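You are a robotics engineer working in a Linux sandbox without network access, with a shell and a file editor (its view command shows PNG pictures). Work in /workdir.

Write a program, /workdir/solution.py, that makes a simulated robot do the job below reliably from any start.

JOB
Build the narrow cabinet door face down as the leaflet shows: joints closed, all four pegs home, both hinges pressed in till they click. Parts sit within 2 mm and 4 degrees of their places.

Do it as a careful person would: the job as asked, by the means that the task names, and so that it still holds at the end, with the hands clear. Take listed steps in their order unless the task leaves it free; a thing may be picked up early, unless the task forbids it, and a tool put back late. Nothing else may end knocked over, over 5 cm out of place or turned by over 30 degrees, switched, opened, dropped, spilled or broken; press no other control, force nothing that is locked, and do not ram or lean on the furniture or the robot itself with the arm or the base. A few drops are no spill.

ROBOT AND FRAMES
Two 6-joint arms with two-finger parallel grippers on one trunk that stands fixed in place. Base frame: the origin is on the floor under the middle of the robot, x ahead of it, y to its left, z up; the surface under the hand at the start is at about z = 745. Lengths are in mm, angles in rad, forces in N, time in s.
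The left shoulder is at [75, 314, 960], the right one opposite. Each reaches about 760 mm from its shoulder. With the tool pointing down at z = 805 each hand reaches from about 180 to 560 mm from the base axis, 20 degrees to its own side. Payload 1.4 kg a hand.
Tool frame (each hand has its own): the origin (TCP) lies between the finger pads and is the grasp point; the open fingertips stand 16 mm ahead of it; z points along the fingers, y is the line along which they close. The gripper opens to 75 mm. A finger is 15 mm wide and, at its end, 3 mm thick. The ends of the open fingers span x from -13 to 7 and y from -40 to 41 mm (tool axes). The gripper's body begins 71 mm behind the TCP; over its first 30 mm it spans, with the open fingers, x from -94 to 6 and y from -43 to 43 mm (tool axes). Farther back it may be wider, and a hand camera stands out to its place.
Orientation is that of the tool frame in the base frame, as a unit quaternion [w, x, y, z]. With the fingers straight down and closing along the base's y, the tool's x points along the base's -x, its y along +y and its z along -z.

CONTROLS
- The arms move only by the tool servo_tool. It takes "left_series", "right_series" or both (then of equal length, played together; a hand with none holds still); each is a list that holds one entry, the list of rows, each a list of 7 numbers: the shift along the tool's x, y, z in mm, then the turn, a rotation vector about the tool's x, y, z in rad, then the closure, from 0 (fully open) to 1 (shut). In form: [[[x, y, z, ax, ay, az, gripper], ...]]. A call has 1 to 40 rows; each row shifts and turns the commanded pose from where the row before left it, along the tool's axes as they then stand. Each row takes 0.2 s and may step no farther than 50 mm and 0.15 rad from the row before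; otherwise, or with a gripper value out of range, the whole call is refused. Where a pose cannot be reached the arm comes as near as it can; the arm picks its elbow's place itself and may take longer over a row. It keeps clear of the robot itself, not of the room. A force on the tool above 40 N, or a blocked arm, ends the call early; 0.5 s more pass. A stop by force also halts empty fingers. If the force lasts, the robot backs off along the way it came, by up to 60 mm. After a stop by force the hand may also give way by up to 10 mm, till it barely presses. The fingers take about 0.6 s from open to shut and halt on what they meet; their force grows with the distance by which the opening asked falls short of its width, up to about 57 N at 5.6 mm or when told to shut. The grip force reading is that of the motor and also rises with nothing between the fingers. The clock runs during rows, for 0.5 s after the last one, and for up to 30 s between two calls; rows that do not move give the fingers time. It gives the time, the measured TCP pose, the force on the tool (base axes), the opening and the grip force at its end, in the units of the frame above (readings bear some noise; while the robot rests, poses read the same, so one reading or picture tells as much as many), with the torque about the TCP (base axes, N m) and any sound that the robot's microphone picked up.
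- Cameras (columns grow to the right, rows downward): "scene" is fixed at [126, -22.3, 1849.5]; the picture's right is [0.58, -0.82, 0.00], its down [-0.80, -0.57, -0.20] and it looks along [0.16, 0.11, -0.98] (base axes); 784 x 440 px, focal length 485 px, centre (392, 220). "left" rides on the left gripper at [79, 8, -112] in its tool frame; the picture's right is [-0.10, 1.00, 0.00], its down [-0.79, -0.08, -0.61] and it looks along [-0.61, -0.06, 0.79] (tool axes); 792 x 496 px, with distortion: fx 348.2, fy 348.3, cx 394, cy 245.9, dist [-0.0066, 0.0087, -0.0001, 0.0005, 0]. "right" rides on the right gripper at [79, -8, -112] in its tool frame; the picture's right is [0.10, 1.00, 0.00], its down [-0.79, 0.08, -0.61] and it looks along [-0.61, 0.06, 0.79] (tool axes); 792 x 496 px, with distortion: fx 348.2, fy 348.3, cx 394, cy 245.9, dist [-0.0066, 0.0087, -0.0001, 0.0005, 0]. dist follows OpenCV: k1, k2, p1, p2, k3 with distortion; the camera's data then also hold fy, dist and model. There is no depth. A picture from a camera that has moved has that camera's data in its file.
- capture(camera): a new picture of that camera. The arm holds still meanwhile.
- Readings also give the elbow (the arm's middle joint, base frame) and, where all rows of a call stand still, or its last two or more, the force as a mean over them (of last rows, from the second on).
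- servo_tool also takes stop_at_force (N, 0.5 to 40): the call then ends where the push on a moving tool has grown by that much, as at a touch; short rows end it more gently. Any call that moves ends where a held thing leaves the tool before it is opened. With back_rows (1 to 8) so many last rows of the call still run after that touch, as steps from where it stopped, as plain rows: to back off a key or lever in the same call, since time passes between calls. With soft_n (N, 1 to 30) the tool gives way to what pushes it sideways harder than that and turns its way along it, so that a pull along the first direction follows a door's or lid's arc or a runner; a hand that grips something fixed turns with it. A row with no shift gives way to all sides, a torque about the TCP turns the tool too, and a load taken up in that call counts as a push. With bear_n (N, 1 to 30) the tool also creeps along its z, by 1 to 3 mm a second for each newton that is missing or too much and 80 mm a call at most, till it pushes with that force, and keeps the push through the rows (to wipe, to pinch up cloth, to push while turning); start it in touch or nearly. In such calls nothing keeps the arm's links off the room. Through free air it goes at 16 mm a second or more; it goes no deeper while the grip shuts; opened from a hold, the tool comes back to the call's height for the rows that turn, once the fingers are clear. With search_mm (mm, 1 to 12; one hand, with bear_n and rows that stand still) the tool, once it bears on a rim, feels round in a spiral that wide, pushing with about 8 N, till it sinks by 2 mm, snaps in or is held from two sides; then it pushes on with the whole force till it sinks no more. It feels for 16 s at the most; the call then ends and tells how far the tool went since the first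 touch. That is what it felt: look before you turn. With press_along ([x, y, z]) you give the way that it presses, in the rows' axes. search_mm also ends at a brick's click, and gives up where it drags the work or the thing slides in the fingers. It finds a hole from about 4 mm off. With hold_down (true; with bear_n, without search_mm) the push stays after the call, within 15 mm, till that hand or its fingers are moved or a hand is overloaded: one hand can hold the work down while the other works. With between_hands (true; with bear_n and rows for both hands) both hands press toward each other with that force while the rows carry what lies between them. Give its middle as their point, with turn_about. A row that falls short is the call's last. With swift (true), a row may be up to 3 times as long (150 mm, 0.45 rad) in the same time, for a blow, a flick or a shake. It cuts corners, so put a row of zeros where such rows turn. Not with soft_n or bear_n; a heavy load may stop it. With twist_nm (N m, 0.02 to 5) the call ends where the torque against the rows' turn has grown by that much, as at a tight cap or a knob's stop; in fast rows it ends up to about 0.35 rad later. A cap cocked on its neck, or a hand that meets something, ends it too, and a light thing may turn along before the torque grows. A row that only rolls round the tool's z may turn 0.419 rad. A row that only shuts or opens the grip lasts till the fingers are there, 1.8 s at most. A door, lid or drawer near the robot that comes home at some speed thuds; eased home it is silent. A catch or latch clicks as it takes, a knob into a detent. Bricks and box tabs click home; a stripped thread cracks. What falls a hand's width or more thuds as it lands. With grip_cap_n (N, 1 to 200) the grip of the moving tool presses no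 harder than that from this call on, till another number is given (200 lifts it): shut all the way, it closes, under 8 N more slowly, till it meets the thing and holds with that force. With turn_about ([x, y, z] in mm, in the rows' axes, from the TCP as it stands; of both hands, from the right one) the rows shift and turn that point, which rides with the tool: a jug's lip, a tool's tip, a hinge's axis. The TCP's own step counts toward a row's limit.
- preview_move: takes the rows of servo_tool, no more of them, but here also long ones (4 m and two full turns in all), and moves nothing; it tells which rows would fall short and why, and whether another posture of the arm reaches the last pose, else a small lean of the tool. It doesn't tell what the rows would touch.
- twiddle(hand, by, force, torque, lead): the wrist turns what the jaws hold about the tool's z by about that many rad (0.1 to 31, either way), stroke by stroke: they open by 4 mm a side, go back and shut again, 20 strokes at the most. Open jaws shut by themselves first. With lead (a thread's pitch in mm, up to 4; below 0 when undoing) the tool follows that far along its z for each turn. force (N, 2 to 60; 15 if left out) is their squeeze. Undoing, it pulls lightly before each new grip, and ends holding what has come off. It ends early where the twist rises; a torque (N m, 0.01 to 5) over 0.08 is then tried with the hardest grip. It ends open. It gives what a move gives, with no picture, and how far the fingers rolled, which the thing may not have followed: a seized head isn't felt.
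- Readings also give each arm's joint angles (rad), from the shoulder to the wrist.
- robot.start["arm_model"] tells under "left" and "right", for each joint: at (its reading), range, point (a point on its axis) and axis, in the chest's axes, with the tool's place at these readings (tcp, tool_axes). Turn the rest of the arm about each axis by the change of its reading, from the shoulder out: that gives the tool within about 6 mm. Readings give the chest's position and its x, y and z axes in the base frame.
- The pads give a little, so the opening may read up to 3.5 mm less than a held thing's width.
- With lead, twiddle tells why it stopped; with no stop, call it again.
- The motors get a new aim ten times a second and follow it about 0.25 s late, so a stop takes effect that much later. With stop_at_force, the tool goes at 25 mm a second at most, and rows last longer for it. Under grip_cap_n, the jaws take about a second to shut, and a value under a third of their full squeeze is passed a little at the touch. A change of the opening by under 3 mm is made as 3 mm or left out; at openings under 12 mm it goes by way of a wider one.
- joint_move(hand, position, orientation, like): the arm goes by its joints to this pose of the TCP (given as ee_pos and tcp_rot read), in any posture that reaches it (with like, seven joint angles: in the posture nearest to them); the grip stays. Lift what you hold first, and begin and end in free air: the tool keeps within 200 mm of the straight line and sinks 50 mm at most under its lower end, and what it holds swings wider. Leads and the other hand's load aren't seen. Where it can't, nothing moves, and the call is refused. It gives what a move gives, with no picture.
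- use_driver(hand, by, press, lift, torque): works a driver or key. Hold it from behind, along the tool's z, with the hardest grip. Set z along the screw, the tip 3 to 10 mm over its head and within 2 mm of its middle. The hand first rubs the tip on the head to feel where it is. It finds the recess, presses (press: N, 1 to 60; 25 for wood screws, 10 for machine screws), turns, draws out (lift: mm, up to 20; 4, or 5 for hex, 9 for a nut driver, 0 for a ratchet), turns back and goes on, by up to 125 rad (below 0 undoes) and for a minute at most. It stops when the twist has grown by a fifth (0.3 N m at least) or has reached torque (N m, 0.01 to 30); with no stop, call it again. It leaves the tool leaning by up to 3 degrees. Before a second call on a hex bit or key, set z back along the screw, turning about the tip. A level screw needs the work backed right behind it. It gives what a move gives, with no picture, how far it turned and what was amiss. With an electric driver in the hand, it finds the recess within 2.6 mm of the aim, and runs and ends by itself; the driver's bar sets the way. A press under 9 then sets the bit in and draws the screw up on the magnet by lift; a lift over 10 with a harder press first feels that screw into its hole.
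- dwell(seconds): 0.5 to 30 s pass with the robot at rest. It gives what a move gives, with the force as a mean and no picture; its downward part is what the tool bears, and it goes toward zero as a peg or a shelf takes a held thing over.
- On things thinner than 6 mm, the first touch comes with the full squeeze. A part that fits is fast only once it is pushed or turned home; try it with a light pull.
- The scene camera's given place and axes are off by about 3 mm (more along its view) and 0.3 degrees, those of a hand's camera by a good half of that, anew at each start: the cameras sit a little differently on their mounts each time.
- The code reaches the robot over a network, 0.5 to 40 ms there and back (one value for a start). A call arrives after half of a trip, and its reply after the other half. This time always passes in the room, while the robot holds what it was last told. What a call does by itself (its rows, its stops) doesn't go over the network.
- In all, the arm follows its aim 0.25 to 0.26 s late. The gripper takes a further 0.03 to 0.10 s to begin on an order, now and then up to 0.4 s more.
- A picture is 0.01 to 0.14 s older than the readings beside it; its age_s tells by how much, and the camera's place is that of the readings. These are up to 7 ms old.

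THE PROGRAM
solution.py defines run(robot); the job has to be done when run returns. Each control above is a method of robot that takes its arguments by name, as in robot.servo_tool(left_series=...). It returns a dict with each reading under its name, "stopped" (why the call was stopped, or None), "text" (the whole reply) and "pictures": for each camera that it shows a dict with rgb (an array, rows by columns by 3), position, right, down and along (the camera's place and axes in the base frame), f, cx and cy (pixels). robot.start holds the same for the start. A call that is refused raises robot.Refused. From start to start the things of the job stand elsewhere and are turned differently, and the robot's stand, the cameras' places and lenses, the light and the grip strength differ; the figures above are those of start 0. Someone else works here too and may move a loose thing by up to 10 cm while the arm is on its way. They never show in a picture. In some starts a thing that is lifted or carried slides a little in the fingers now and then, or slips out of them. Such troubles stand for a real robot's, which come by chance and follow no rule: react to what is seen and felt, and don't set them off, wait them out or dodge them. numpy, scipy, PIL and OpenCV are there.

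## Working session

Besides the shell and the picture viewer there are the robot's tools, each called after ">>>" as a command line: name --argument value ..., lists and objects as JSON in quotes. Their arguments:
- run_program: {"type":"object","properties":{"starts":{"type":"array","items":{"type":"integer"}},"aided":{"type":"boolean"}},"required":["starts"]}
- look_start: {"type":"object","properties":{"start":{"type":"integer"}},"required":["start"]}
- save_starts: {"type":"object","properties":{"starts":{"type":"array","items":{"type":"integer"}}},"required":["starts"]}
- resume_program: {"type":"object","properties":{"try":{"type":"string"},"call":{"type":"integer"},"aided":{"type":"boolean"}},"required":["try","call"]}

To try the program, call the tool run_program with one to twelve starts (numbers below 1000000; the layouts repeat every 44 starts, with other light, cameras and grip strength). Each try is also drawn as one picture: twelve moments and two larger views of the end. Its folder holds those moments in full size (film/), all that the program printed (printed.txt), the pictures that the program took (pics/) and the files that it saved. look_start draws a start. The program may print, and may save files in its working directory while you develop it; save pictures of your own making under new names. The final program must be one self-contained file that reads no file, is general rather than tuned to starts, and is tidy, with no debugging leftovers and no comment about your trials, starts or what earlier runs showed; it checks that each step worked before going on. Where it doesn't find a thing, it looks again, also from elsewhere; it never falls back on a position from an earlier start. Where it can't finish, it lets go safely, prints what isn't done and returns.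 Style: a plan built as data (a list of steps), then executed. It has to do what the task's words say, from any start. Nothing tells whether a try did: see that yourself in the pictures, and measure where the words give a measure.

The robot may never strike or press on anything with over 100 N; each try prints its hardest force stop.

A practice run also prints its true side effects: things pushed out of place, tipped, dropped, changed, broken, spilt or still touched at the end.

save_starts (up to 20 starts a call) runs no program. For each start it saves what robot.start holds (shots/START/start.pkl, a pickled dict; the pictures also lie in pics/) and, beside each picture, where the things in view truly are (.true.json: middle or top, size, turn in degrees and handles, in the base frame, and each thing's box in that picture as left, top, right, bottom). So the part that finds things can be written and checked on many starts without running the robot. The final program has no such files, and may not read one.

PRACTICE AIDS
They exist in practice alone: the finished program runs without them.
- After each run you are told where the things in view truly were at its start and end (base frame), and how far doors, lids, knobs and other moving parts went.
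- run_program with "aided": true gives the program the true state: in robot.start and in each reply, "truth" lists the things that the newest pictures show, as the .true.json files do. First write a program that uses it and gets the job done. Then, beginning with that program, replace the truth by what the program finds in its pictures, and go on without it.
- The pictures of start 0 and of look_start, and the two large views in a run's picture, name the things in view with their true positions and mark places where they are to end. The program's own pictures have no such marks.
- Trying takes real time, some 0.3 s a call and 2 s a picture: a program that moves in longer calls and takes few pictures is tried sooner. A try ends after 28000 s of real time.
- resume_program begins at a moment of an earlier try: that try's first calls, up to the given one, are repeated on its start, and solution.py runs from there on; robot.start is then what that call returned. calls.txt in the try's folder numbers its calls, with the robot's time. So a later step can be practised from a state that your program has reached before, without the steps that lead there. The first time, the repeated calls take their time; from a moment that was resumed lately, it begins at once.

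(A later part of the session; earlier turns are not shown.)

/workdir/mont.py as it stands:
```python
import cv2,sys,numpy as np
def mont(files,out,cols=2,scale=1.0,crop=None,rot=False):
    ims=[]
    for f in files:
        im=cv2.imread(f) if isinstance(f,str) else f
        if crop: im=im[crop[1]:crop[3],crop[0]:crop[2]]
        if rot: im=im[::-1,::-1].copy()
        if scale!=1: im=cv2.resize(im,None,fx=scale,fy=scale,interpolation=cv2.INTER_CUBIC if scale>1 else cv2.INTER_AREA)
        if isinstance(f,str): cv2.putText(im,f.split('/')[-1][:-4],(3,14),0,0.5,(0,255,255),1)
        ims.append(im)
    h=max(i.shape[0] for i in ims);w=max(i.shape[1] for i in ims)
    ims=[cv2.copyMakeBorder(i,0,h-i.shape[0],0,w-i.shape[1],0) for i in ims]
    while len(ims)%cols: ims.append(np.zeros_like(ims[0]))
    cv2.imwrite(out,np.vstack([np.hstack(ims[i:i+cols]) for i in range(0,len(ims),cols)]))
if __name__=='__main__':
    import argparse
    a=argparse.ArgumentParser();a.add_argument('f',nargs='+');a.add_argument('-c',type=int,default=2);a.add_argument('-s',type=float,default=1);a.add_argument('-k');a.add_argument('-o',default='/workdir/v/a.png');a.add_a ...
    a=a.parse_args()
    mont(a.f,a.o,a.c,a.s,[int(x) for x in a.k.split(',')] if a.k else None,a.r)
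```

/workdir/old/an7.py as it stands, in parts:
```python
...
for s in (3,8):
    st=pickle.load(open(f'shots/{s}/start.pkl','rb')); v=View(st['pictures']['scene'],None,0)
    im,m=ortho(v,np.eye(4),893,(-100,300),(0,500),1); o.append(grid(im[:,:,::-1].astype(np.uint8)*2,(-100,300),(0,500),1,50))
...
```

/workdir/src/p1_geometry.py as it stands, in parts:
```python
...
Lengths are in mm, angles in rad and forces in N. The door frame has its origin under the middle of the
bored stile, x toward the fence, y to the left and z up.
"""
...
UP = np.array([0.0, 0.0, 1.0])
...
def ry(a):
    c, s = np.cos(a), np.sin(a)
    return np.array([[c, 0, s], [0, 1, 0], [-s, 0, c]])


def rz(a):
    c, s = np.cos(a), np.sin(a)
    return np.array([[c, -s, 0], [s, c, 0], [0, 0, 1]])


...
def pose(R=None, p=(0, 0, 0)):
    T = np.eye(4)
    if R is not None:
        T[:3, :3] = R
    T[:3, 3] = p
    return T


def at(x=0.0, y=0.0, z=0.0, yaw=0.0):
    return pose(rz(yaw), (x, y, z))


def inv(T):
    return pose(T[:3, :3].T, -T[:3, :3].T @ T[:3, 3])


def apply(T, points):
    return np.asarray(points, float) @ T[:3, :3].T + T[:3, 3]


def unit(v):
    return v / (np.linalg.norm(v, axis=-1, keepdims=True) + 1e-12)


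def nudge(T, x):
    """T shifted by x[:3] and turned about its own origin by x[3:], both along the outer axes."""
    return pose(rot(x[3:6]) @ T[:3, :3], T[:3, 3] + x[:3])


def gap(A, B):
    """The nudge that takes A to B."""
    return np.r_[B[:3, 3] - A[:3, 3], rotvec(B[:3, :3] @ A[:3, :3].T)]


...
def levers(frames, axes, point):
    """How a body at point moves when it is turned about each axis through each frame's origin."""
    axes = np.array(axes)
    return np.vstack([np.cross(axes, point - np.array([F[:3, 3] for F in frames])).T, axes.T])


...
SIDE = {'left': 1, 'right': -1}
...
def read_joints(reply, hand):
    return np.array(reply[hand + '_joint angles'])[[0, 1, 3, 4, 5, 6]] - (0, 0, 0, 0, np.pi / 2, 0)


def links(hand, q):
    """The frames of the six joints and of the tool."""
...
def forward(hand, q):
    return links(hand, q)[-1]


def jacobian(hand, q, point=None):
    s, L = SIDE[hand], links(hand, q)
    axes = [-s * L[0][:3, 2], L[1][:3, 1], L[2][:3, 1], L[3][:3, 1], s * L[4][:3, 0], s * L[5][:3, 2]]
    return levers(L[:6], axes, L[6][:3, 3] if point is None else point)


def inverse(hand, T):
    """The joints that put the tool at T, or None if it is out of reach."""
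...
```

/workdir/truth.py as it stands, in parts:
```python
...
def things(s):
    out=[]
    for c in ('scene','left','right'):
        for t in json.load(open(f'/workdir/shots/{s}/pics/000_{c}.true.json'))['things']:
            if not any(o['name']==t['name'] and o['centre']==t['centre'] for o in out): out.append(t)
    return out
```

View /workdir/v/a.png

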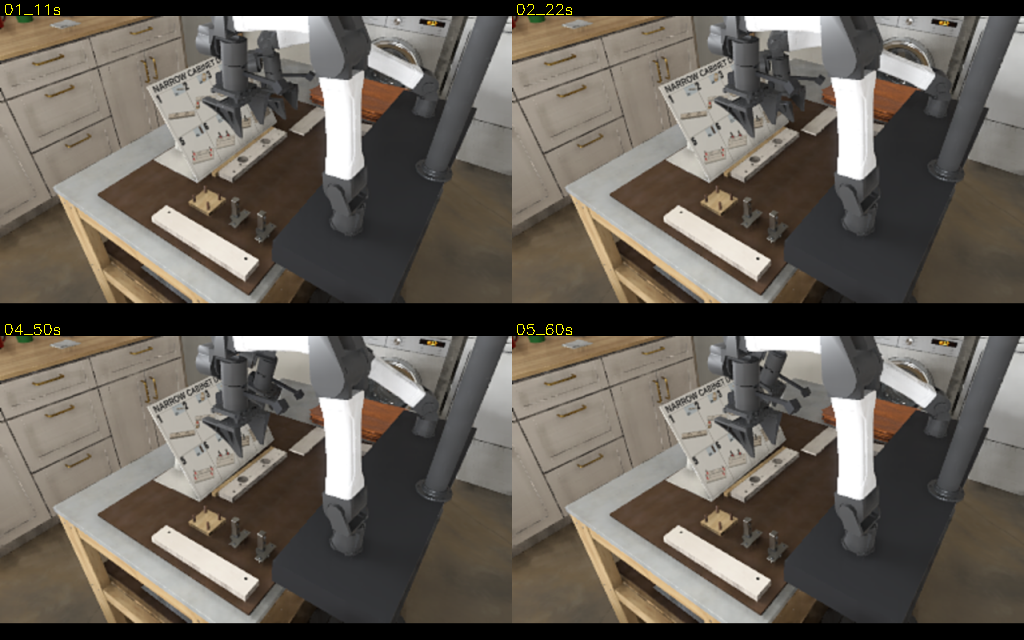

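```bash
cd /workdir; cat > src/p2_shapes.py <<'E'
from p1_geometry import *
# ---------------------------------------------------------------- shapes


class Solid:
    """A convex body: its planes, and its edges with the normals of the two faces that meet there."""

    def __init__(self, corners):
        self.corners = np.array(corners, float)
        hull = ConvexHull(self.corners)
        faces = hull.equations
        self.planes = np.unique(np.round(faces, 5), axis=0)
        self.edges = [(*self.corners[np.delete(triangle, k)], faces[i, :3], faces[j, :3])
                      for i, (triangle, neighbours) in enumerate(zip(hull.simplices, hull.neighbors))
                      for k, j in enumerate(neighbours) if j > i and faces[i, :3] @ faces[j, :3] < 0.9999]

    def distance(self, points):
        return (points @ self.planes[:, :3].T + self.planes[:, 3]).max(1)

    def hides(self, eye, points, grow=-0.3):
        normals = self.planes[:, :3]
        slope = (points - eye) @ normals.T
        cut = -(normals @ eye + self.planes[:, 3] - grow) / np.where(slope == 0, 1e-9, slope)
        enter, leave = np.where(slope < 0, cut, 0).max(1), np.where(slope >= 0, cut, 1).min(1)
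        return np.maximum(enter, 0) < np.minimum(leave, 1)


def box(xs, ys, zs):
    return Solid(list(itertools.product(xs, ys, zs)))


def drum(x, y, rings, sides=20):
    angles = np.arange(sides) * 2 * np.pi / sides
    return Solid([(x + r * np.cos(a), y + r * np.sin(a), z) for r, z in rings for a in angles])


class Body:
    """Convex solids with points along their edges, to measure clearances."""

    def __init__(self, solids, step=7.0):
        self.solids = solids
        self.corners = np.vstack([s.corners for s in solids])
        inner = [a + t * (b - a) for s in solids for a, b, _, _ in s.edges
                 for t in np.linspace(0, 1, int(np.linalg.norm(b - a) / step) + 2)[1:-1]]
        self.points = np.vstack([self.corners] + inner)
        self.low, self.high = self.corners.min(0), self.corners.max(0)
        self.middle, self.radius = (self.low + self.high) / 2, np.linalg.norm(self.high - self.low) / 2

    def distance(self, points, enough):
        near = points[(np.maximum(self.low - points, points - self.high) < enough).all(1)]
        return min([enough] + [s.distance(near).min() for s in self.solids]) if len(near) else enough


def clearance(a, place_a, b, place_b, enough=30.0):
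    """The distance between two bodies, below zero where they overlap, and no more than enough."""
    T = inv(place_b) @ place_a
    middle = apply(T, a.middle)
    if np.linalg.norm(middle - np.clip(middle, b.low, b.high)) > a.radius + enough:
        return enough
    return min(b.distance(apply(T, a.points), enough), a.distance(apply(inv(T), b.points), enough))


class Shape(Body):
    """A body with the edges that a camera sees: outlines, creases, and lines and holes on its faces."""
    SMOOTH, CREASE, LINE, HOLE = range(4)

    def __init__(self, solids, holes=(), lines=(), step=3.0, bright=True):
        super().__init__(solids)
        self.bright = bright
        edges = [(a, b, n, m, (n - m) * np.sign(round(n[2] - m[2], 2)), self.CREASE if n @ m < 0.5 else self.SMOOTH)
                 for s in solids for a, b, n, m in s.edges]
        edges += [(np.array(a, float), np.array(b, float), n, n, light, self.LINE) for a, b, n, light in lines]
        rows = []
        for a, b, n, m, light, kind in edges:
            length = np.linalg.norm(b - a)
            count = max(1, round(min(length / step, 5 * np.sqrt(length / step))))
            rows += [np.r_[a + (k + 0.5) / count * (b - a), (b - a) / length, n, m, light, kind] for k in range(count)]
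        for x, y, z, r in holes:
            for a in np.linspace(0, 2 * np.pi, int(np.clip(2.5 * r, 12, 32)), endpoint=False):
                c, s = np.cos(a), np.sin(a)
                rows.append(np.r_[x + r * c, y + r * s, z, -s, c, 0, UP, UP, c, s, 0, self.HOLE])
        rows = np.array(rows)
        outside = rows[:, :3] + 0.3 * unit(rows[:, 6:9] + rows[:, 9:12])
        rows = rows[np.all([s.distance(outside) > 0.12 for s in solids], 0) | (rows[:, 15] >= self.LINE)]
        self.edge, self.tangent, self.face_a, self.face_b, self.light = np.split(rows[:, :15], 5, axis=1)
        self.kind = rows[:, 15]

    def seen_from(self, eye):
        """Which edge points show from eye, and toward which side of each the picture is lighter."""
        toward = unit(eye - self.edge)
        a, b = (self.face_a * toward).sum(1), (self.face_b * toward).sum(1)
        outline = (a > 0) != (b > 0)
        shows = outline | ((a > 0) & (b > 0) & (self.kind != self.SMOOTH))
        index = np.flatnonzero(shows & ((self.kind < self.LINE) | (a > 0.2)))
        for s in self.solids:
            index = index[~s.hides(eye, self.edge[index])]
        return index, np.where(outline[:, None], -(self.face_a + self.face_b), self.light)[index]


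def stile_shape(bored):
    holes = [(-12, y, 19, 4.15) for y in (-124, 124)]
    if bored:
        holes += [(3.5, y, 19, 17.6) for y in (-62, 62)] + [(-6, y + d, 19, 4.15) for y in (-62, 62) for d in (-24.5, 24.5)]
    return Shape([box((-26, 26), (-150, 150), (0, 19))], holes, [((-26, -141, 13), (-26, 141, 13), (-1, 0, 0), UP)])


def rail_shape():
    tenons = [Solid([(s * x, y, 9.5 + z * half) for x, half in ((24, 3), (48, 3), (52, 1.5)) for y in (-17, 17) for z in (-1, 1)])
              for s in (1, -1)]
    body = [box((-24, 24), (-26, 26), (13, 19)), box((-24, 24), (-19, 26), (6, 13)), box((-24, 24), (-26, 26), (0, 6))]
    return Shape(body + tenons, [(x, 0, 12.5, 4.4) for x in (-38, 38)], step=2)


def hinge_shape():
    cup = [drum(0, 0, [(16, 0), (17.4, 2.2), (17.4, 12)], 24), drum(0, 0, [(18, 12), (18, 13)], 24)]
    flange = [box((-18.25, 0.5), (-32, 32), (12, 13))]
    dowels = [drum(-9.5, y, [(2.5, 0.5), (4.1, 3), (4.1, 12)], 10) for y in (-24.5, 24.5)]
    arm = [box((-4, 6.5), (-5.5, 5.5), (12, 23.5)), box((-5.5, 7.75), (-8, 8), (23.5, 72))]
    return Shape(cup + flange + dowels + arm, step=2, bright=False)


BORED_STILE, PLAIN_STILE, RAIL, HINGE = stile_shape(True), stile_shape(False), rail_shape(), hinge_shape()
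PANEL = Shape([box((-29.5, 29.5), (-103, 103), (6.5, 12)), box((-17, 17), (-91, 91), (0, 6.5))])
PEG = Shape([drum(0, 0, [(3, 0), (4, 1.5), (4, 34.5), (3, 36)], 12)], step=1.5, bright=False)

BOARD_Z = 754.0
BOARD, FENCE, PEG_BLOCK = box((-280.5, 254.5), (-410, 410), (-9, 0)), box((30, 46), (-160, 160), (0, 14)), box((-62, 12), (223, 292), (0, 12))
BENCH = Shape([BOARD, FENCE, PEG_BLOCK], step=5, bright=False)

FINGER = np.array([(7, 0, 16), (7, 3, 16), (0, 0, 16), (0, 3, 16), (7, 9, -12), (7, 27, -56), (7, 27, -72), (7, 0, -72),
                   (-62, 0, -45), (-62, 14, -45), (-62, 0, -72), (-62, 27, -72)], float)
HANDS = {}


def hand_body(opening):
    """The gripper with its wrist and camera, in the tool frame; the camera comes last."""
    half = round(opening / 2)
    if half not in HANDS:
        fingers = [Solid((FINGER + (0, half, 0)) * (1, s, 1)) for s in (1, -1)]
        HANDS[half] = Body(fingers + [box((-94, 7), (-48, 48), (-104, -64)), drum(-44, 0, [(36, -104), (36, -200)], 8),
                                      box((0, 98), (-26, 26), (-140, -94))])
    return HANDS[half]
E
cat > src/p3_vision.py <<'E'
from p2_shapes import *
# ---------------------------------------------------------------- pictures


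def camera_pose(picture):
    U, _, V = np.linalg.svd(np.c_[picture['right'], picture['down'], picture['along']])
    return pose(U @ V, picture['position'])


class View:
    """A hand camera's picture, with the places of the camera and of the hand that hides a part of it."""

    def __init__(self, picture, opening):
        self.focal = np.array([picture['f'], picture.get('fy', picture['f'])])
        self.centre = np.array([picture['cx'], picture['cy']])
        self.distortion = np.array(picture.get('dist', np.zeros(5)), float)
        self.colour = cv2.GaussianBlur(picture['rgb'].astype(np.float32), (0, 0), 0.8)
        self.grey = self.colour @ np.float32([0.3, 0.3, 0.4])
        self.slopes = slopes(self.grey, 1.5)
        self.hand = hand_body(opening).solids[:3]
        self.camera = self.tool = np.eye(4)

    @property
    def eye(self):
        return self.camera[:3, 3]

    def project(self, points):
        C = apply(inv(self.camera), points)
        x, y = C[..., 0] / np.maximum(C[..., 2], 1), C[..., 1] / np.maximum(C[..., 2], 1)
        k1, k2, p1, p2, k3 = self.distortion
        r = np.minimum(x * x + y * y, 2.5)
        g = 1 + r * (k1 + r * (k2 + r * k3))
        bent = [x * g + 2 * p1 * x * y + p2 * (r + 2 * x * x), y * g + p1 * (r + 2 * y * y) + 2 * p2 * x * y]
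        return np.stack(bent, -1) * self.focal + self.centre

    def rays(self, pixels):
        K = np.array([[self.focal[0], 0, self.centre[0]], [0, self.focal[1], self.centre[1]], [0, 0, 1]])
        flat = cv2.undistortPoints(np.array(pixels, float).reshape(-1, 1, 2), K, self.distortion)[:, 0]
        return unit(np.c_[flat, np.ones(len(flat))] @ self.camera[:3, :3].T)

    def shows(self, points, others=()):
        """Which points lie in the picture, behind neither the hand nor the other (place, solids)."""
        pixels = self.project(points)
        ok = ((pixels > 4) & (pixels < np.array(self.grey.shape[::-1]) - 5)).all(1)
        ok &= (points - self.eye) @ self.camera[:3, 2] > 15
        for T, solids in [(self.tool, self.hand), *others]:
            local = inv(T)
            for s in solids:
                ok[ok] = ~s.hides(apply(local, self.eye), apply(local, points[ok]), 1.5)
        return ok

    def sample(self, pixels, image=None):
        pixels = np.float32(pixels)
        return cv2.remap(self.grey if image is None else image, pixels[..., 0], pixels[..., 1], cv2.INTER_LINEAR,
                         borderMode=cv2.BORDER_REPLICATE)


def slopes(grey, blur, soft=3.0):
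    """The gradient of a picture, with strong edges cut down to length one."""
    grey = cv2.GaussianBlur(grey, (0, 0), blur)
    G = np.stack([cv2.Sobel(grey, cv2.CV_32F, 1, 0), cv2.Sobel(grey, cv2.CV_32F, 0, 1)], -1) / 8
    return G / (np.linalg.norm(G, axis=2, keepdims=True) + soft)


def contour(view, shape, T, others=()):
    """The shape's edge points in view: their indices, pixels, normals, and whether the normal's side is the lighter."""
    index, light = shape.seen_from(apply(inv(T), view.eye))
    points = apply(T, shape.edge[index])
    ok = view.shows(points, others)
    index, light, points = index[ok], light[ok], points[ok]
    pixels = view.project(points)
    along = view.project(points + 0.2 * shape.tangent[index] @ T[:3, :3].T) - pixels
    normals = unit(along[:, ::-1] * (1, -1))
    side = ((view.project(points + 0.2 * light @ T[:3, :3].T) - pixels) * normals).sum(1)
    signed = (abs(side) > 1e-4) & (shape.bright | (shape.kind[index] == Shape.HOLE))
    return index, pixels, normals * np.where(side < 0, -1, 1)[:, None], signed


def nearest_edges(view, pixels, normals, signed, reach):
    """For each point, how far along its normal the picture has an edge, and how clear that is."""
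    steps = np.arange(-reach - 1.5, reach + 1.6, 0.5)
    profile = view.sample(pixels[:, None] + steps[None, :, None] * normals[:, None])
    rise = (profile[:, 4:] - profile[:, :-4]) / np.sqrt((profile[:, 4:] + profile[:, :-4]) / 200 + 0.15)
    rise, steps = np.where(signed[:, None], np.maximum(rise, -0.25 * rise), abs(rise)), steps[2:-2]
    middle = rise[:, 1:-1]
    peaks = (middle >= rise[:, :-2]) & (middle > rise[:, 2:])
    merit = np.where(peaks, middle / (middle + 25) * np.exp(-0.5 * (steps[1:-1] / (0.8 * reach)) ** 2), 0)
    k, rows = merit.argmax(1) + 1, np.arange(len(pixels))
    a, b, c = rise[rows, k - 1], rise[rows, k], rise[rows, k + 1]
    offset = steps[k] + 0.25 * np.clip((a - c) / np.minimum(a - 2 * b + c, -1e-6), -2, 2)
    return offset, np.where(merit.max(1) > 0, np.clip((b - 4) / 16, 0, 1), 0)


class Fit:
    """A shape's place in a picture; info and pull are the curvature and the slope of the edges' evidence there."""

    def __init__(self, T, score=0.0, count=0, info=np.zeros((6, 6)), pull=np.zeros(6)):
        self.T, self.score, self.count, self.info, self.pull = T, score, count, info, pull


def refine(view, shape, T, prior, spread, others=(), reaches=(7, 5, 3, 2, 2)):
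    """Draws the shape from T onto the picture's edges, held to prior by the covariance spread."""
    held = np.zeros((7, 7))
    held[:6, :6], held[6, 6] = np.linalg.inv(spread), 16.0
    bloom = 0.0
    for reach in reaches:
        index, pixels, normals, signed = contour(view, shape, T, others)
        if len(index) < 12:
            return Fit(T)
        offset, strength = nearest_edges(view, pixels, normals, signed, reach)
        found = pixels + offset[:, None] * normals
        for _ in range(3):
            points = apply(T, shape.edge[index])
            pixels = view.project(points)
            moves = np.stack([((view.project(points + 0.1 * axis) - pixels) * normals).sum(1) * 10 for axis in np.eye(3)], 1)
            J = np.c_[moves, np.cross(points - T[:3, 3], moves), -1.0 * signed]
            miss = ((found - pixels) * normals).sum(1) + bloom * signed
            weight = 0.4 * strength / (1 + (miss / (0.22 * reach)) ** 2) ** 2
            H = J.T @ (J * weight[:, None])
            step = np.linalg.solve(H + held, J.T @ (weight * miss) - held @ np.r_[gap(prior, T), bloom])
            T, bloom = nudge(T, step), bloom + step[6]
    score = (strength * np.exp(-0.5 * ((miss - J @ step) / 0.9) ** 2)).mean()
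    info = H[:6, :6] - np.outer(H[:6, 6], H[6, :6]) / (H[6, 6] + held[6, 6])
    return Fit(T, score, len(index), info, held[:6, :6] @ gap(prior, T))


def slide(view, shape, T, reach, others=(), keep=2):
    """The best matches, as (merit, place), of the shape shifted across the picture by up to reach pixels."""
    index, pixels, normals, signed = contour(view, shape, T, others)
    if len(index) < 12:
        return []
    some = np.unique(np.linspace(0, len(index) - 1, 140).astype(int))
    u, v = np.round(pixels[some]).astype(int).T[:, :, None, None]
    shifts = np.arange(-reach, reach + 1, 2)
    height, width = view.grey.shape
    G = view.slopes[np.clip(v + shifts[:, None], 0, height - 1), np.clip(u + shifts, 0, width - 1)]
    n = np.float32(normals[some])[:, None, None]
    match = G[..., 0] * n[..., 0] + G[..., 1] * n[..., 1]
    merit = (np.where(signed[some, None, None], np.maximum(match, 0), match) ** 2).mean(0)
    rows, columns = np.nonzero(merit >= cv2.dilate(merit, np.ones((5, 5))))
    middle = apply(T, shape.edge[index].mean(0))
    pixel, matches = view.project(middle), []
    for k in np.argsort(-merit[rows, columns])[:keep]:
        a, b = view.rays([pixel, pixel + (shifts[columns[k]], shifts[rows[k]])])
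        matches.append((merit[rows[k], columns[k]], pose(T[:3, :3], T[:3, 3] + (b - a) * np.linalg.norm(middle - view.eye))))
    return matches


def locate(view, shape, guesses, spread, reach, others=(), keep=3):
    """The best fit of the shape near any of the guessed places."""
    matches = [(merit, T, guess) for guess in guesses for merit, T in slide(view, shape, guess, reach, others, min(keep, 3))]
    fits = [refine(view, shape, T, guess, spread, others) for _, T, guess in sorted(matches, key=lambda m: -m[0])[:keep]]
    return max(fits, key=lambda fit: fit.score, default=Fit(guesses[0]))


def variances(*sigmas):
    return np.diag(np.square(np.array(sigmas, float)))
E
cat > src/p4_chart.py <<'E'
from p3_vision import *
# ---------------------------------------------------------------- where the arms and the things truly are

OFFSETS, WANDER, PLAY, SAG, BASE, FLANGE, MOUNT = (slice(6 * k, 6 * k + 6) for k in range(7))
ARM_SIGMA = np.r_[0.02, 0.04, 0.04, 0.05, 0.04, 0.04,
                  0.0007, 0.001, 0.001, 0.0015, 0.0015, 0.0015,
                  [0.003] * 6,
                  0, 0.015, 0.015, 0.01, 0, 0,
                  4, 4, 5, 0.01, 0.01, 0.003,
                  0.7, 0.7, 0.7, 0.004, 0.004, 0.003,
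                  1.2, 1.2, 1.2, 0.002, 0.002, 0.002]
FIT_NOISE = variances(0.12, 0.12, 0.2, 0.002, 0.002, 0.001)


class Chart:
    """A Kalman filter over the errors of both arms and the places of the things that their cameras see."""

    def __init__(self, start):
        self.mount = {hand: inv(forward(hand, read_joints(start, hand))) @ camera_pose(start['pictures'][hand]) for hand in SIDE}
        self.errors = {hand: np.zeros(len(ARM_SIGMA)) for hand in SIDE}
        self.slots = {hand: np.arange(len(ARM_SIGMA)) + k * len(ARM_SIGMA) for k, hand in enumerate(SIDE)}
        self.P = np.diag(np.tile(ARM_SIGMA, 2) ** 2)
        self.things = []

    def frames(self, hand, q, drive):
        """The true tool and camera at the joint readings q; drive tells which way each joint was last driven."""
        x, L = self.errors[hand], links(hand, q)
        out = [np.hypot(*(F[:2, 3] - L[0][:2, 3])) for F in L]
        load = np.array([0, out[4] - 350, out[4] - out[2] - 200, out[6] - out[3], 0, 0]) / 300
        true = q + x[OFFSETS] + x[WANDER] + x[PLAY] * drive + x[SAG] * load
        shoulder = at(*L[0][:3, 3])
        tool = nudge(shoulder, x[BASE]) @ inv(shoulder) @ forward(hand, true) @ nudge(np.eye(4), x[FLANGE])
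        return tool, tool @ nudge(self.mount[hand], x[MOUNT]), true, load

    def tool(self, hand, q, drive=0.0):
        return self.frames(hand, q, drive)[0]

    def joints(self, hand, T, drive=0.0):
        """The joint readings at which the tool truly is at T, or None."""
        q = inverse(hand, T)
        q = np.array([0, 0.9, 1.0, 0.5, 0, 0]) if q is None else q
        for _ in range(3):
            q = inverse(hand, forward(hand, q) @ inv(self.tool(hand, q, drive)) @ T)
            if q is None:
                return None
        return q

    def sensitivity(self, hand, q, drive, point):
        """How a point that rides with the camera moves with each error of the arm."""
        tool, camera, true, load = self.frames(hand, q, drive)
        J = jacobian(hand, true, point + forward(hand, true)[:3, 3] - tool[:3, 3])

        def rigid(origin, R):
            return np.hstack([np.vstack([R, np.zeros((3, 3))]), levers([origin] * 3, R.T, point)])

        return np.hstack([J, J, J * drive, J * load, rigid(links(hand, q)[0], np.eye(3)), rigid(tool, tool[:3, :3]),
                          rigid(camera, tool[:3, :3])])

    def travelled(self, hand, distance):
        """The part of the error that belongs to a posture fades as the arm leaves it."""
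        kept, index = np.exp(-distance / 0.8), self.slots[hand][WANDER]
        self.errors[hand][WANDER] *= kept
        self.P[index] *= kept
        self.P[:, index] *= kept
        self.P[index, index] += (1 - kept ** 2) * ARM_SIGMA[WANDER] ** 2

    def put(self, thing, T, spread):
        """Forgets what was known of the thing's place."""
        if thing not in self.things:
            self.things.append(thing)
            self.slots[thing] = len(self.P) + np.arange(6)
            self.P = np.pad(self.P, (0, 6))
        index = self.slots[thing]
        thing.T = T
        self.P[index] = self.P[:, index] = 0
        self.P[np.ix_(index, index)] = spread

    def loosen(self, thing, spread):
        self.P[np.ix_(self.slots[thing], self.slots[thing])] += spread

    def relation(self, view, thing):
        J = np.zeros((6, len(self.P)))
        J[:, self.slots[view.arm]] = -self.sensitivity(view.arm, view.q, view.drive, thing.T[:3, 3])
        J[:, self.slots[thing]] = np.eye(6)
        return J

    def spread(self, view, thing):
        """The covariance of the thing's place as seen from this view's camera."""
        J = self.relation(view, thing)
        return J @ self.P @ J.T + FIT_NOISE

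    def aim(self, view):
        view.tool, view.camera = self.frames(view.arm, view.q, view.drive)[:2]

    def surprise(self, view, thing, fit):
        """How many standard deviations the fit lies from what was expected."""
        S = self.spread(view, thing)
        shift = S @ np.linalg.solve(fit.info @ S + np.eye(6), fit.info @ gap(thing.T, fit.T) + fit.pull)
        return np.sqrt(shift @ np.linalg.solve(S, shift))

    def update(self, view, thing, fit):
        seen, done = inv(view.camera) @ fit.T, np.zeros(len(self.P))
        for _ in range(3):
            J = self.relation(view, thing)
            gain = self.P @ J.T @ np.linalg.inv(fit.info @ (J @ self.P @ J.T + FIT_NOISE) + np.eye(6))
            step = gain @ (fit.info @ (gap(thing.T, view.camera @ seen) + J @ done) + fit.pull) - done
            done += step
            for hand in SIDE:
                self.errors[hand] += step[self.slots[hand]]
            for other in self.things:
                other.T = nudge(other.T, step[self.slots[other]])
            self.aim(view)
        self.P -= gain @ fit.info @ J @ self.P
        self.P = (self.P + self.P.T) / 2
E
cat > dev.py <<'E'
import sys,pickle,os
sys.path.insert(0,'/workdir/src')
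from p4_chart import *
from mont import mont
np.set_printoptions(precision=2,suppress=True,linewidth=190)
FR=np.array([.008,.028,.018,.016,.013,.015])
def load(run):
    L=pickle.load(open(f'/workdir/runs/{run}/log.pkl','rb')); out=[]
    for e in L:
        if 'pic' in e:
            h=e['h']; v=View(e['pic'],e['r'][h+'_opening']); v.e=e; v.arm=h; v.q=read_joints(e['r'],h)
            v.drive=np.clip((inverse(h,e['cmd'])-v.q)/FR,-1,1); v.camera=camera_pose(e['pic']); v.tool=forward(h,v.q); out.append(v)
    return out
def start_of(s): return pickle.load(open(f'/workdir/shots/{s%44}/start.pkl','rb'))
def truth_pose(t):
    if 'hinge' in t['name']:
        R=rz(np.radians(t['yaw']+90))@ry(-np.radians(t['tilt'])); return pose(R,np.array(t['centre'])-R@(-.3,0,36))
    return at(t['centre'][0],t['centre'][1],754,np.radians(t['yaw']+90))
def draw(view,items,scale=1,crop=None,gamma=0.8,flip=True):
    im=(255*(np.clip(view.colour[:,:,::-1],0,255)/255.)**gamma).astype(np.uint8)
    x0=y0=0
    if crop is not None:
        x0,y0,x1,y1=[int(c) for c in crop]; im=cv2.copyMakeBorder(im,300,300,300,300,0)[y0+300:y1+300,x0+300:x1+300]
    im=cv2.resize(im,None,fx=scale,fy=scale,interpolation=cv2.INTER_CUBIC)
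    for shape,T,col in items:
        idx,uv,n,sg=contour(view,shape,T)
        for u in (uv-(x0,y0)+0.5)*scale-0.5: cv2.circle(im,(int(u[0]*16),int(u[1]*16)),12,col,-1,cv2.LINE_AA,4)
    return im[::-1,::-1].copy() if flip else im
E
cat > /tmp/ekf.py <<'E'
import sys; sys.path.insert(0,'/workdir')
from dev import *
class Th: pass
def calib(run,s,verbose=True):
    V=load(run); C=Chart(start_of(s)); st=Th(); T0=truth_pose([t for t in V[0].e['truth'] if t['name']=='bored stile'][0])
    C.put(st,T0,variances(30,30,.2,.002,.002,.05)); last={}; good=[]
    for i,v in enumerate(V):
        C.travelled(v.arm,np.linalg.norm(v.q-last.get(v.arm,v.q))); last[v.arm]=v.q
        C.aim(v); S=C.spread(v,st); sg=np.sqrt(np.diag(S))
        wide=sg[:3].max()>8
        f=locate(v,BORED_STILE,[nudge(st.T,np.r_[0,0,0,0,0,a]) for a in ((-.12,-.06,0,.06,.12) if wide else (0,))],S+variances(3,3,3,.02,.02,.02),100 if wide else 24,keep=6 if wide else 2)
        if f.score<.5 or f.count<100:
            if verbose: print(i,v.arm,'miss',round(f.score,2),f.count)
            continue
        su=C.surprise(v,st,f); g=gap(st.T,f.T); C.update(v,st,f)
        good.append((v,f))
        if verbose: print(i,v.arm[0],'%.2f %d sur %.1f'%(f.score,f.count,su),g*[1,1,1,1e3,1e3,1e3],'sig',sg*[1,1,1,1e3,1e3,1e3])
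    if verbose:
        print(gap(T0,st.T))
        for h in SIDE: print(h,np.round(C.errors[h]*np.where(ARM_SIGMA>.1,1,1000),1).reshape(7,6).tolist())
    return C,st,good
if __name__=='__main__':
    calib(sys.argv[1],int(sys.argv[1].split('start')[1]))
E
python /tmp/ekf.py 006_start12; python /tmp/ekf.py 006_start0
```

```text
0 right miss 0.26 306
1 right miss 0.4 365
2 right miss 0.2 256
3 right miss 0.46 310
4 r 0.87 295 sur 2.8 [   8.41   48.16   23.01   78.39 -120.88  -46.27] sig [37.14 38.54 27.86 65.68 58.26 66.88]
5 r 0.95 375 sur 3.9 [ 10.01   5.61   8.68  45.79 -21.33   5.39] sig [ 3.48  3.46  3.89 12.78 14.05 10.03]
6 r 0.95 372 sur 5.7 [ 2.26  5.06  0.16 14.83 -7.68  1.13] sig [1.41 1.1  0.93 4.51 8.3  4.72]
7 r 0.94 301 sur 4.1 [ 0.33  2.85  6.59 14.38 -9.17 -0.14] sig [1.19 1.23 1.61 5.24 6.1  3.36]
8 right miss 0.03 369
9 r 0.96 342 sur 7.5 [  6.42   5.36   7.64  15.3  -12.86   1.47] sig [1.1  1.15 1.45 4.16 5.5  3.49]
10 r 0.95 366 sur 2.8 [ 2.71  1.17  1.22  6.08 -6.25  2.49] sig [1.18 1.04 0.92 3.62 5.15 2.63]
11 r 0.94 303 sur 12.1 [ -9.34  -6.45  -8.53 -17.07   1.89  -0.44] sig [0.84 1.02 0.99 3.95 4.74 2.83]
12 r 0.93 263 sur 5.3 [  6.02   3.31   1.18   4.97 -12.65  -3.11] sig [1.16 1.24 0.85 4.49 5.38 2.53]
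13 r 0.93 275 sur 6.6 [-6.04 -5.43 -3.35 -2.29 11.22 -2.12] sig [1.3  1.21 0.91 3.78 5.22 2.68]
14 r 0.96 352 sur 6.0 [ 4.6   2.07  5.01  4.85 -3.07 -0.94] sig [0.9  0.8  1.13 3.49 4.27 2.42]
15 r 0.95 375 sur 6.7 [-4.05 -4.13 -3.48 -4.64 10.92  2.7 ] sig [0.79 0.73 0.77 3.12 3.77 2.22]
16 l 0.92 298 sur 2.1 [  6.05 -10.09   6.41 -47.71  -8.85  80.45] sig [23.61 19.96 21.57 55.19 67.53 47.17]
17 l 0.90 341 sur 1.7 [ -0.28   0.93   0.2  -11.64   3.73   6.06] sig [ 2.83  2.54  2.87 10.96  9.89  5.63]
18 l 0.92 304 sur 1.7 [-0.23  2.8  -1.2   6.16  2.67  0.81] sig [2.36 1.66 2.49 5.81 8.45 5.71]
19 l 0.92 321 sur 1.7 [-1.56  0.01 -1.52  0.45  4.41  0.44] sig [1.67 1.4  0.91 3.9  5.72 4.1 ]
20 l 0.94 375 sur 1.5 [ 0.56 -0.21  0.99  2.18  7.6  -0.55] sig [1.05 0.83 0.97 3.78 5.49 3.07]
21 l 0.91 356 sur 2.5 [-2.54  0.27  0.3   4.49 -0.2   1.81] sig [1.3  0.82 1.01 4.14 5.09 2.71]
22 l 0.88 209 sur 2.5 [ 0.47  2.22  0.32 -0.88 -5.95  2.18] sig [1.1  0.96 0.76 4.44 5.34 2.77]
23 l 0.93 332 sur 1.5 [ 1.31  0.02 -0.12  0.38  4.12  3.61] sig [1.26 1.18 0.97 3.95 4.34 2.32]
24 l 0.95 374 sur 1.2 [-0.6  -0.17 -0.88 -1.1   2.94 -0.45] sig [1.01 0.84 0.69 3.28 4.18 2.25]
25 l 0.95 380 sur 3.5 [1.61 2.28 1.18 7.08 7.57 2.61] sig [0.99 0.94 0.82 3.93 4.95 2.39]
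26 l 0.94 345 sur 3.5 [-0.11 -2.16 -0.68 -2.72  1.28 -1.76] sig [0.86 0.66 0.82 3.18 4.04 2.67]
27 l 0.92 362 sur 1.1 [ 0.44  0.38 -0.06  0.74  2.4   2.19] sig [0.76 0.64 0.6  2.96 3.6  2.36]
28 l 0.95 380 sur 1.2 [-0.03 -0.78 -0.21 -1.    2.32 -1.49] sig [0.84 0.77 0.59 3.   3.63 2.16]
29 l 0.88 216 sur 1.8 [-0.21 -1.44 -0.06 -2.99 -1.71 -2.49] sig [0.94 0.71 0.73 3.41 4.23 2.37]
30 l 0.94 365 sur 1.2 [-0.38 -0.12 -0.77  2.11  3.63 -0.36] sig [0.75 0.61 0.77 2.92 3.7  2.07]
31 l 0.93 334 sur 1.5 [-0.62 -1.14 -0.55  0.17  3.12  2.09] sig [0.8  0.99 0.87 4.12 3.59 2.36]
[-14.     0.01  -0.01  -0.    -0.    -0.03]
left [[20.8, -9.1, 12.0, 31.2, 6.4, -53.0], [-0.4, -0.4, -0.1, 0.4, 1.5, -0.2], [-3.3, -1.7, -0.6, -1.6, -2.2, -2.6], [0.0, 14.1, 4.1, 4.5, 0.0, 0.0], [-0.7, 4.3, -6.9, 1.9, -10.9, -0.5], [-0.4, 0.1, 0.5, 1.3, -0.3, 0.2], [-1.1, 0.3, 1.3, 0.2, -0.1, 0.0]]
right [[-34.5, 97.0, -53.3, 140.4, 18.1, -35.7], [0.4, -1.4, -2.1, -4.4, -0.2, 0.6], [-4.9, -6.2, -14.7, -0.9, -2.6, -1.5], [0.0, 0.8, 26.5, 50.2, 0.0, 0.0], [1.0, -4.3, 13.9, 39.4, 13.1, -0.8], [0.9, 0.2, -0.2, -9.1, 8.3, -0.8], [2.5, 0.6, -0.6, -2.5, 2.7, -0.5]]
0 r 0.96 211 sur 0.7 [  0.15  -6.48   1.16 -19.64  17.95  -0.94] sig [37.12 36.59 26.79 59.3  64.48 67.37]
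1 r 0.95 362 sur 1.4 [-2.78  1.43  1.09 -7.97  1.07  7.44] sig [ 3.02  3.22  3.86 12.59 12.71  9.91]
2 r 0.95 317 sur 1.2 [ 0.65 -0.24  0.3   4.75  0.27 -2.7 ] sig [2.24 2.19 1.99 7.12 8.06 4.49]
3 r 0.95 343 sur 1.5 [-0.8  -2.07 -1.21 -1.92  5.1  -0.74] sig [2.29 1.47 1.53 5.26 6.41 3.29]
4 r 0.95 380 sur 1.1 [-0.46  0.12 -1.03  2.14  5.77  1.02] sig [0.91 0.84 1.22 3.68 4.89 2.67]
5 r 0.95 380 sur 1.8 [-0.2  -0.42 -1.26  1.17  2.87  0.85] sig [0.89 0.78 0.65 3.41 4.82 2.6 ]
6 r 0.95 377 sur 1.4 [ 0.69 -1.39  0.38 -2.5   0.25 -1.74] sig [0.94 1.17 1.05 3.97 4.36 2.54]
7 r 0.95 380 sur 1.2 [0.03 0.76 0.26 2.12 0.51 2.94] sig [0.87 0.81 0.79 3.29 4.09 2.47]
8 r 0.95 380 sur 1.3 [ 0.56 -0.81 -0.37 -2.62  2.69 -0.72] sig [0.94 0.88 0.8  3.2  3.91 2.37]
9 r 0.95 355 sur 3.0 [-1.18  2.02  0.4   1.33 -0.43  3.43] sig [0.66 0.83 0.8  3.35 3.97 2.51]
10 r 0.94 254 sur 0.8 [ 0.08 -0.56  0.23 -0.86 -1.46  1.34] sig [1.13 1.05 0.82 3.94 4.67 2.3 ]
11 right miss 0.15 314
12 right miss 0.12 366
13 right miss 0.15 380
14 right miss 0.17 322
15 right miss 0.16 331
16 left miss 0.21 335
17 left miss 0.27 358
18 left miss 0.25 361
19 left miss 0.25 358
20 left miss 0.28 280
21 left miss 0.12 275
22 left miss 0.29 293
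23 left miss 0.19 349
24 left miss 0.15 344
25 left miss 0.3 351
26 left miss 0.18 312
27 left miss 0.3 257
28 left miss 0.32 287
29 left miss 0.29 306
30 left miss 0.13 197
31 left miss 0.27 351
[5.71 5.31 0.01 0.   0.   0.02]
left [[0.0, 0.0, 0.0, 0.0, 0.0, 0.0], [0.0, 0.0, 0.0, 0.0, 0.0, 0.0], [0.0, 0.0, 0.0, 0.0, 0.0, 0.0], [0.0, 0.0, 0.0, 0.0, 0.0, 0.0], [0.0, 0.0, 0.0, 0.0, 0.0, 0.0], [0.0, 0.0, 0.0, 0.0, 0.0, 0.0], [0.0, 0.0, 0.0, 0.0, 0.0, 0.0]]
right [[0.3, 4.2, -3.7, -27.9, -25.4, -6.2], [-0.0, 0.0, 0.0, 0.0, 0.0, 0.0], [-3.6, -0.5, -0.4, -0.8, -3.7, -2.2], [0.0, 1.1, -1.9, 7.1, 0.0, 0.0], [-0.1, -0.1, -3.8, -7.5, -11.6, -0.0], [-0.4, 0.3, 0.2, -0.8, -2.6, -0.3], [-1.0, 0.8, 0.6, -0.4, -0.8, -0.3]]
```

```bash
cd /workdir; cat > /tmp/b.py <<'E'
import sys; sys.path.insert(0,'/workdir')
from dev import *
V=load('006_start12'); C=Chart(start_of(12))
for i,v in enumerate(V):
    tt=[t for t in v.e['truth'] if t['name']=='bored stile'][0]; T0=truth_pose(tt)
    C.aim(v); S=variances(60,60,60,.2,.2,.2)
    G=[nudge(T0,np.r_[0,0,z,0,0,a]) for a in (-.18,-.12,-.06,0,.06,.12,.18) for z in (-20,0,20,40)]
    f=locate(v,BORED_STILE,G,S,130,keep=10)
    f=refine(v,BORED_STILE,f.T,f.T,S,reaches=(12,8,5,3,2,2))
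    tool=T0@inv(f.T)@v.tool; qt=inverse(v.arm,tool)
    print(i,'%.2f'%f.score,v.q,np.round(v.drive,1),np.round((qt-v.q)*1000),tt['centre'][:2],np.round(v.e['r'][v.arm+'_ft_force']))
    if i==19: break
E
python /tmp/b.py
```

```text
0 0.91 [0.83 1.02 0.72 1.14 0.1  1.6 ] [-0.5  1.  -1.   1.   0.9  0.7] [ -63.  184. -277.  317.  -38.  -91.] [451.0, 96.0] [-2. -2. -1.]
1 0.93 [0.88 1.   0.79 1.11 0.25 1.15] [ 0.4 -0.7 -0.3  0.   1.  -1. ] [ -71.  124. -187.  237.  -40.  -95.] [451.0, 96.0] [2. 3. 1.]
2 0.95 [0.95 0.75 1.26 0.71 0.29 0.39] [ 1.  -1.   0.8 -1.   0.1 -1. ] [ -85.   81.  -96.  185.  -63. -107.] [451.0, 96.0] [ 2.  3. -0.]
3 0.91 [ 0.64  1.04  0.81  1.07 -0.13  1.2 ] [-0.9  0.6 -0.4 -0.1 -1.   0.8] [ -54.  194. -319.  340.  -30.  -87.] [451.0, 96.0] [-2. -2.  0.]
4 0.95 [0.87 0.71 1.18 0.97 0.21 0.44] [ 0.5 -1.   1.  -1.   1.  -1. ] [ -81.  100. -156.  204.  -49. -104.] [451.0, 96.0] [2. 2. 0.]
5 0.95 [0.78 0.83 0.98 1.07 0.14 0.69] [-0.9  0.9 -1.   1.  -1.   1. ] [ -64.  131. -202.  245.  -35.  -96.] [451.0, 96.0] [-2. -2. -1.]
6 0.95 [0.77 0.88 1.   0.91 0.03 0.6 ] [-1.   1.  -0.6 -0.6 -1.  -1. ] [ -64.  132. -212.  266.  -41.  -93.] [451.0, 96.0] [-2. -1.  0.]
7 0.93 [1.03 0.81 0.97 1.13 0.39 0.82] [ 0.1 -0.9 -0.4  0.8  1.   1. ] [ -82.   92. -119.  190.  -47. -113.] [451.0, 96.0] [-0.  1. -0.]Traceback (most recent call last):
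  File "/tmp/b.py", line 11, in <module>
    print(i,'%.2f'%f.score,v.q,np.round(v.drive,1),np.round((qt-v.q)*1000),tt['centre'][:2],np.round(v.e['r'][v.arm+'_ft_force']))
                                                             ~~^~~~
TypeError: unsupported operand type(s) for -: 'NoneType' and 'float'
```

```bash
cd /workdir; cat > /tmp/b.py <<'E'
import sys; sys.path.insert(0,'/workdir')
from dev import *
D={}
for s in (0,12,27):
  V=load(f'006_start{s}'); C=Chart(start_of(s))
  for i,v in enumerate(V):
    tt=[t for t in v.e['truth'] if t['name']=='bored stile']
    if not tt: continue
    T0=truth_pose(tt[0])
    C.aim(v); S=variances(60,60,60,.2,.2,.2)
    G=[nudge(T0,np.r_[0,0,z,0,0,a]) for a in (-.12,-.06,0,.06,.12) for z in ((-20,0,20,40) if s==12 else (0,))]
    f=locate(v,BORED_STILE,G,S,130 if s==12 else 70,keep=8)
    f=refine(v,BORED_STILE,f.T,f.T,S,reaches=(12,8,5,3,2,2))
    if f.score>.8: D.setdefault((s,v.arm),[]).append(dict(q=v.q,drive=v.drive,seen=inv(v.tool)@f.T,T0=T0,info=f.info))
    else: print('miss',s,i,f.score)
pickle.dump(D,open('v/D.pkl','wb'))
E
python /tmp/b.py; cat > /tmp/c.py <<'E'
import sys; sys.path.insert(0,'/workdir')
from dev import *
from scipy.optimize import least_squares
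D=pickle.load(open('v/D.pkl','rb'))
def torque(h,q):
    L=links(h,q); J=lambda p,n:np.r_[jacobian(h,q,p)[2,:n],np.zeros(6-n)]
    pts=[((L[1][:3,3]+L[2][:3,3])/2,2,1.3),((L[2][:3,3]+L[3][:3,3])/2,3,1.0),(L[4][:3,3],4,.7),(apply(L[6],(-30,0,-110)),6,.7)]
    return -sum(m*9.81*J(p,n) for p,n,m in pts)/1000
names=['off','play','flex','gain','base','flange','gsign','len']
def model(h,e,x):
    q=e['q']; t=e['tau']
    tq=q+x['off']+x['play']*e['drive']+x['flex']*t/[8,8,4,1,1,1]+x['gain']*(q-[.5,.8,1.1,.9,0,.5])+x['gsign']*np.tanh(t/.05)
    L=links(h,tq); T=L[-1]
    T=at(*(x['len'][0]*300*unit(L[2][:3,3]-L[1][:3,3])+x['len'][1]*300*unit(L[3][:3,3]-L[2][:3,3])))@T
    S=at(60,300*SIDE[h],960); k=[300,300,300,1,1,1]
    return nudge(S,x['base']*k)@inv(S)@T@nudge(np.eye(4),x['flange']*k)
for k,E in D.items():
    h=k[1]
    if k==(0,'right'): E=E[:11]
    for e in E:
        e['tau']=torque(h,e['q']); C=np.linalg.inv(e['info'])+FIT_NOISE+variances(.15,.15,.15,0,0,0); e['W']=np.linalg.cholesky(np.linalg.inv(C)).T
    print(k,len(E))
    for use in (('off','base','flange'),('off','base','flange','play'),('off','base','flange','play','flex'),('off','base','flange','play','gain'),('off','base','flange','play','gsign'),('off','base','flange','play','len'),('off','play','flex','flange','xy'),tuple(names)):
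        def un(p):
            x={n:np.zeros(6) for n in names}
            for i,n in enumerate(use):
                if n=='xy': x['base']=p[6*i:6*i+6]*[1,1,1,0,0,1]
                else: x[n]=p[6*i:6*i+6]
            return x
        def res(p):
            x=un(p); return np.r_[np.concatenate([e['W']@gap(e['T0'],model(h,e,x)@e['seen']) for e in E]),p/.04]
        s=least_squares(res,np.zeros(6*len(use)),max_nfev=8); r=s.fun[:-6*len(use)]
        print('   chi %.2f'%np.sqrt((r**2).mean()),use[3:],{n:np.round(v*1000).astype(int).tolist() for n,v in un(s.x).items() if v.any()} if len(use)==8 or 'xy' in use else '')
E
python /tmp/c.py
```

```text
miss 0 16 0.7960569831519294
miss 0 21 0.7892516235073166
miss 0 27 0.7911155497593771
miss 0 31 0.7969373091578846
miss 12 2 0.262521806111354
miss 12 8 0.17560472072670183
miss 12 12 0.4284329993134672
(0, 'right') 11
   chi 2.34 () 
   chi 0.94 ('play',) 
   chi 0.87 ('play', 'flex') 
   chi 0.90 ('play', 'gain') 
   chi 0.93 ('play', 'gsign') 
   chi 0.91 ('play', 'len') 
   chi 1.10 ('flange', 'xy') {'off': [-10, -25, -3, -4, -20, -8], 'play': [-4, -1, 0, -2, -4, -2], 'flex': [0, 5, -10, 8, -19, -10], 'base': [-38, 13, -57, 0, 0, -10], 'flange': [-9, 6, -2, 4, -2, -8]}
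   chi 0.71 ('gain', 'base', 'flange', 'gsign', 'len') {'off': [-11, 1, 2, -12, -23, -6], 'play': [-3, 0, 0, -3, -4, -3], 'flex': [0, -5, -11, 37, -79, -1], 'gain': [1, 5, 13, 36, -14, 1], 'base': [-41, 23, -37, -11, -14, -11], 'flange': [-6, 3, 7, -10, -4, -6], 'gsign': [0, 1, 2, -12, 3, 4], 'len': [14, -15, 0, 0, 0, 0]}Traceback (most recent call last):
  File "/tmp/c.py", line 21, in <module>
    e['tau']=torque(h,e['q']); C=np.linalg.inv(e['info'])+FIT_NOISE+variances(.15,.15,.15,0,0,0); e['W']=np.linalg.cholesky(np.linalg.inv(C)).T
                                                                                                         ~~~~~~~~~~~~~~~~~~^^^^^^^^^^^^^^^^^^
    r = gufunc(a, signature=signature)
    raise LinAlgError("Matrix is not positive definite")
numpy.linalg.LinAlgError: Matrix is not positive definite
```

```bash
cd /workdir; python - <<'E'
import pickle,numpy as np
D=pickle.load(open('v/D.pkl','rb'))
for e in D[(0,'left')][:4]: print(np.linalg.eigvalsh(e['info']),abs(e['info']-e['info'].T).max())
E
sed -i "s/    if k==(0,'right'): E=E\[:11\]/    if k[0]==0: continue/" /tmp/c.py; python /tmp/c.py 2>&1 | tail -40
```

```text
[2.28481563e-01 1.05662231e+01 2.00345903e+01 1.37426675e+04
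 7.34139151e+04 9.09203488e+05] 5.684341886080802e-14
[2.19625440e-01 1.15468049e+01 1.50837889e+01 8.33692153e+03
 7.21479686e+04 6.54221484e+05] 4.547473508864641e-13
[6.23185584e-02 4.95375359e+00 9.22921927e+00 5.74284579e+03
 4.75282137e+04 7.55572678e+05] 7.275957614183426e-12
[5.05765420e-01 1.76866808e+01 4.83261776e+01 2.08101080e+04
 2.47567144e+05 1.68327930e+06] 1.8189894035458565e-12
(12, 'right') 13
   chi 7.78 () 
   chi 6.68 ('play',) 
   chi 5.46 ('play', 'flex') 
   chi 6.05 ('play', 'gain') 
   chi 6.41 ('play', 'gsign') 
   chi 6.53 ('play', 'len') 
   chi 5.49 ('flange', 'xy') {'off': [5, 25, 238, 226, -25, -9], 'play': [-4, -3, -8, 0, 0, -4], 'flex': [0, 29, -306, 215, 66, 64], 'base': [108, -12, -37, 0, 0, 5], 'flange': [-21, -43, 25, -27, -4, -3]}
   chi 5.18 ('gain', 'base', 'flange', 'gsign', 'len') {'off': [18, 115, 134, 26, -8, -4], 'play': [-4, -2, -7, 3, -2, -5], 'flex': [0, -142, -209, 247, -102, 1], 'gain': [-45, 92, -25, 66, -51, 14], 'base': [95, -45, 87, -31, 8, 18], 'flange': [-18, -43, 4, -53, 0, 3], 'gsign': [0, 115, 134, 36, 0, 9], 'len': [-5, 53, 0, 0, 0, 0]}
(12, 'left') 16
   chi 2.06 () 
   chi 1.60 ('play',) 
   chi 1.42 ('play', 'flex') 
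   chi 1.49 ('play', 'gain') 
   chi 1.39 ('play', 'gsign') 
   chi 1.56 ('play', 'len') 
   chi 1.51 ('flange', 'xy') {'off': [-6, -45, -6, 32, 4, -31], 'play': [-3, -2, -1, -2, -1, -2], 'flex': [0, 23, 17, 17, 46, -29], 'base': [28, -24, -12, 0, 0, 6], 'flange': [-2, 3, 20, -4, -1, 30]}
   chi 1.12 ('gain', 'base', 'flange', 'gsign', 'len') {'off': [-4, -21, 27, 34, 2, -28], 'play': [-3, -2, -1, -2, -2, -3], 'flex': [0, 20, -11, -10, 27, 0], 'gain': [-8, -15, -25, -25, 24, -2], 'base': [10, -16, -52, -3, -32, 4], 'flange': [-2, 6, 14, 1, 10, 27], 'gsign': [0, -21, 27, 1, 7, -8], 'len': [21, 20, 0, 0, 0, 0]}
(27, 'right') 16
   chi 2.37 () 
   chi 1.43 ('play',) 
   chi 1.23 ('play', 'flex') 
   chi 1.24 ('play', 'gain') 
   chi 1.38 ('play', 'gsign') 
   chi 1.38 ('play', 'len') 
   chi 1.41 ('flange', 'xy') {'off': [-6, -59, 17, 4, -27, -8], 'play': [-4, -2, -2, -1, -1, 1], 'flex': [0, 30, -19, 20, 23, 24], 'base': [-10, 4, -44, 0, 0, -6], 'flange': [-10, 3, -5, 5, -7, -8]}
   chi 1.11 ('gain', 'base', 'flange', 'gsign', 'len') {'off': [-3, -2, 22, 3, -27, -3], 'play': [-3, -1, 0, 0, -1, 0], 'flex': [0, 25, -40, 11, 42, 0], 'gain': [-15, -22, -19, -21, -19, -2], 'base': [-34, -16, -27, 10, -38, -3], 'flange': [-12, 2, 2, 2, -4, -4], 'gsign': [0, -2, 22, -11, -2, 0], 'len': [6, 13, 0, 0, 0, 0]}
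(27, 'left') 16
   chi 2.86 () 
   chi 0.97 ('play',) 
   chi 0.92 ('play', 'flex') 
   chi 0.92 ('play', 'gain') 
   chi 0.94 ('play', 'gsign') 
   chi 0.97 ('play', 'len') 
   chi 0.94 ('flange', 'xy') {'off': [-5, -20, 9, 5, -6, -1], 'play': [-4, -2, -1, -1, -2, -1], 'flex': [0, 7, -3, 15, 1, 7], 'base': [-1, -5, -16, 0, 0, 5], 'flange': [4, -6, -17, -5, -4, 2]}
   chi 0.78 ('gain', 'base', 'flange', 'gsign', 'len') {'off': [-1, -2, 3, -2, -8, 2], 'play': [-4, -2, -1, -1, -2, -1], 'flex': [0, 15, -11, 22, -28, -1], 'gain': [-6, 5, 19, 17, 16, -4], 'base': [11, -3, 6, 0, -7, 1], 'flange': [4, -6, -21, -5, 3, -1], 'gsign': [0, -2, 3, -8, 7, -4], 'len': [-12, -14, 0, 0, 0, 0]}
```

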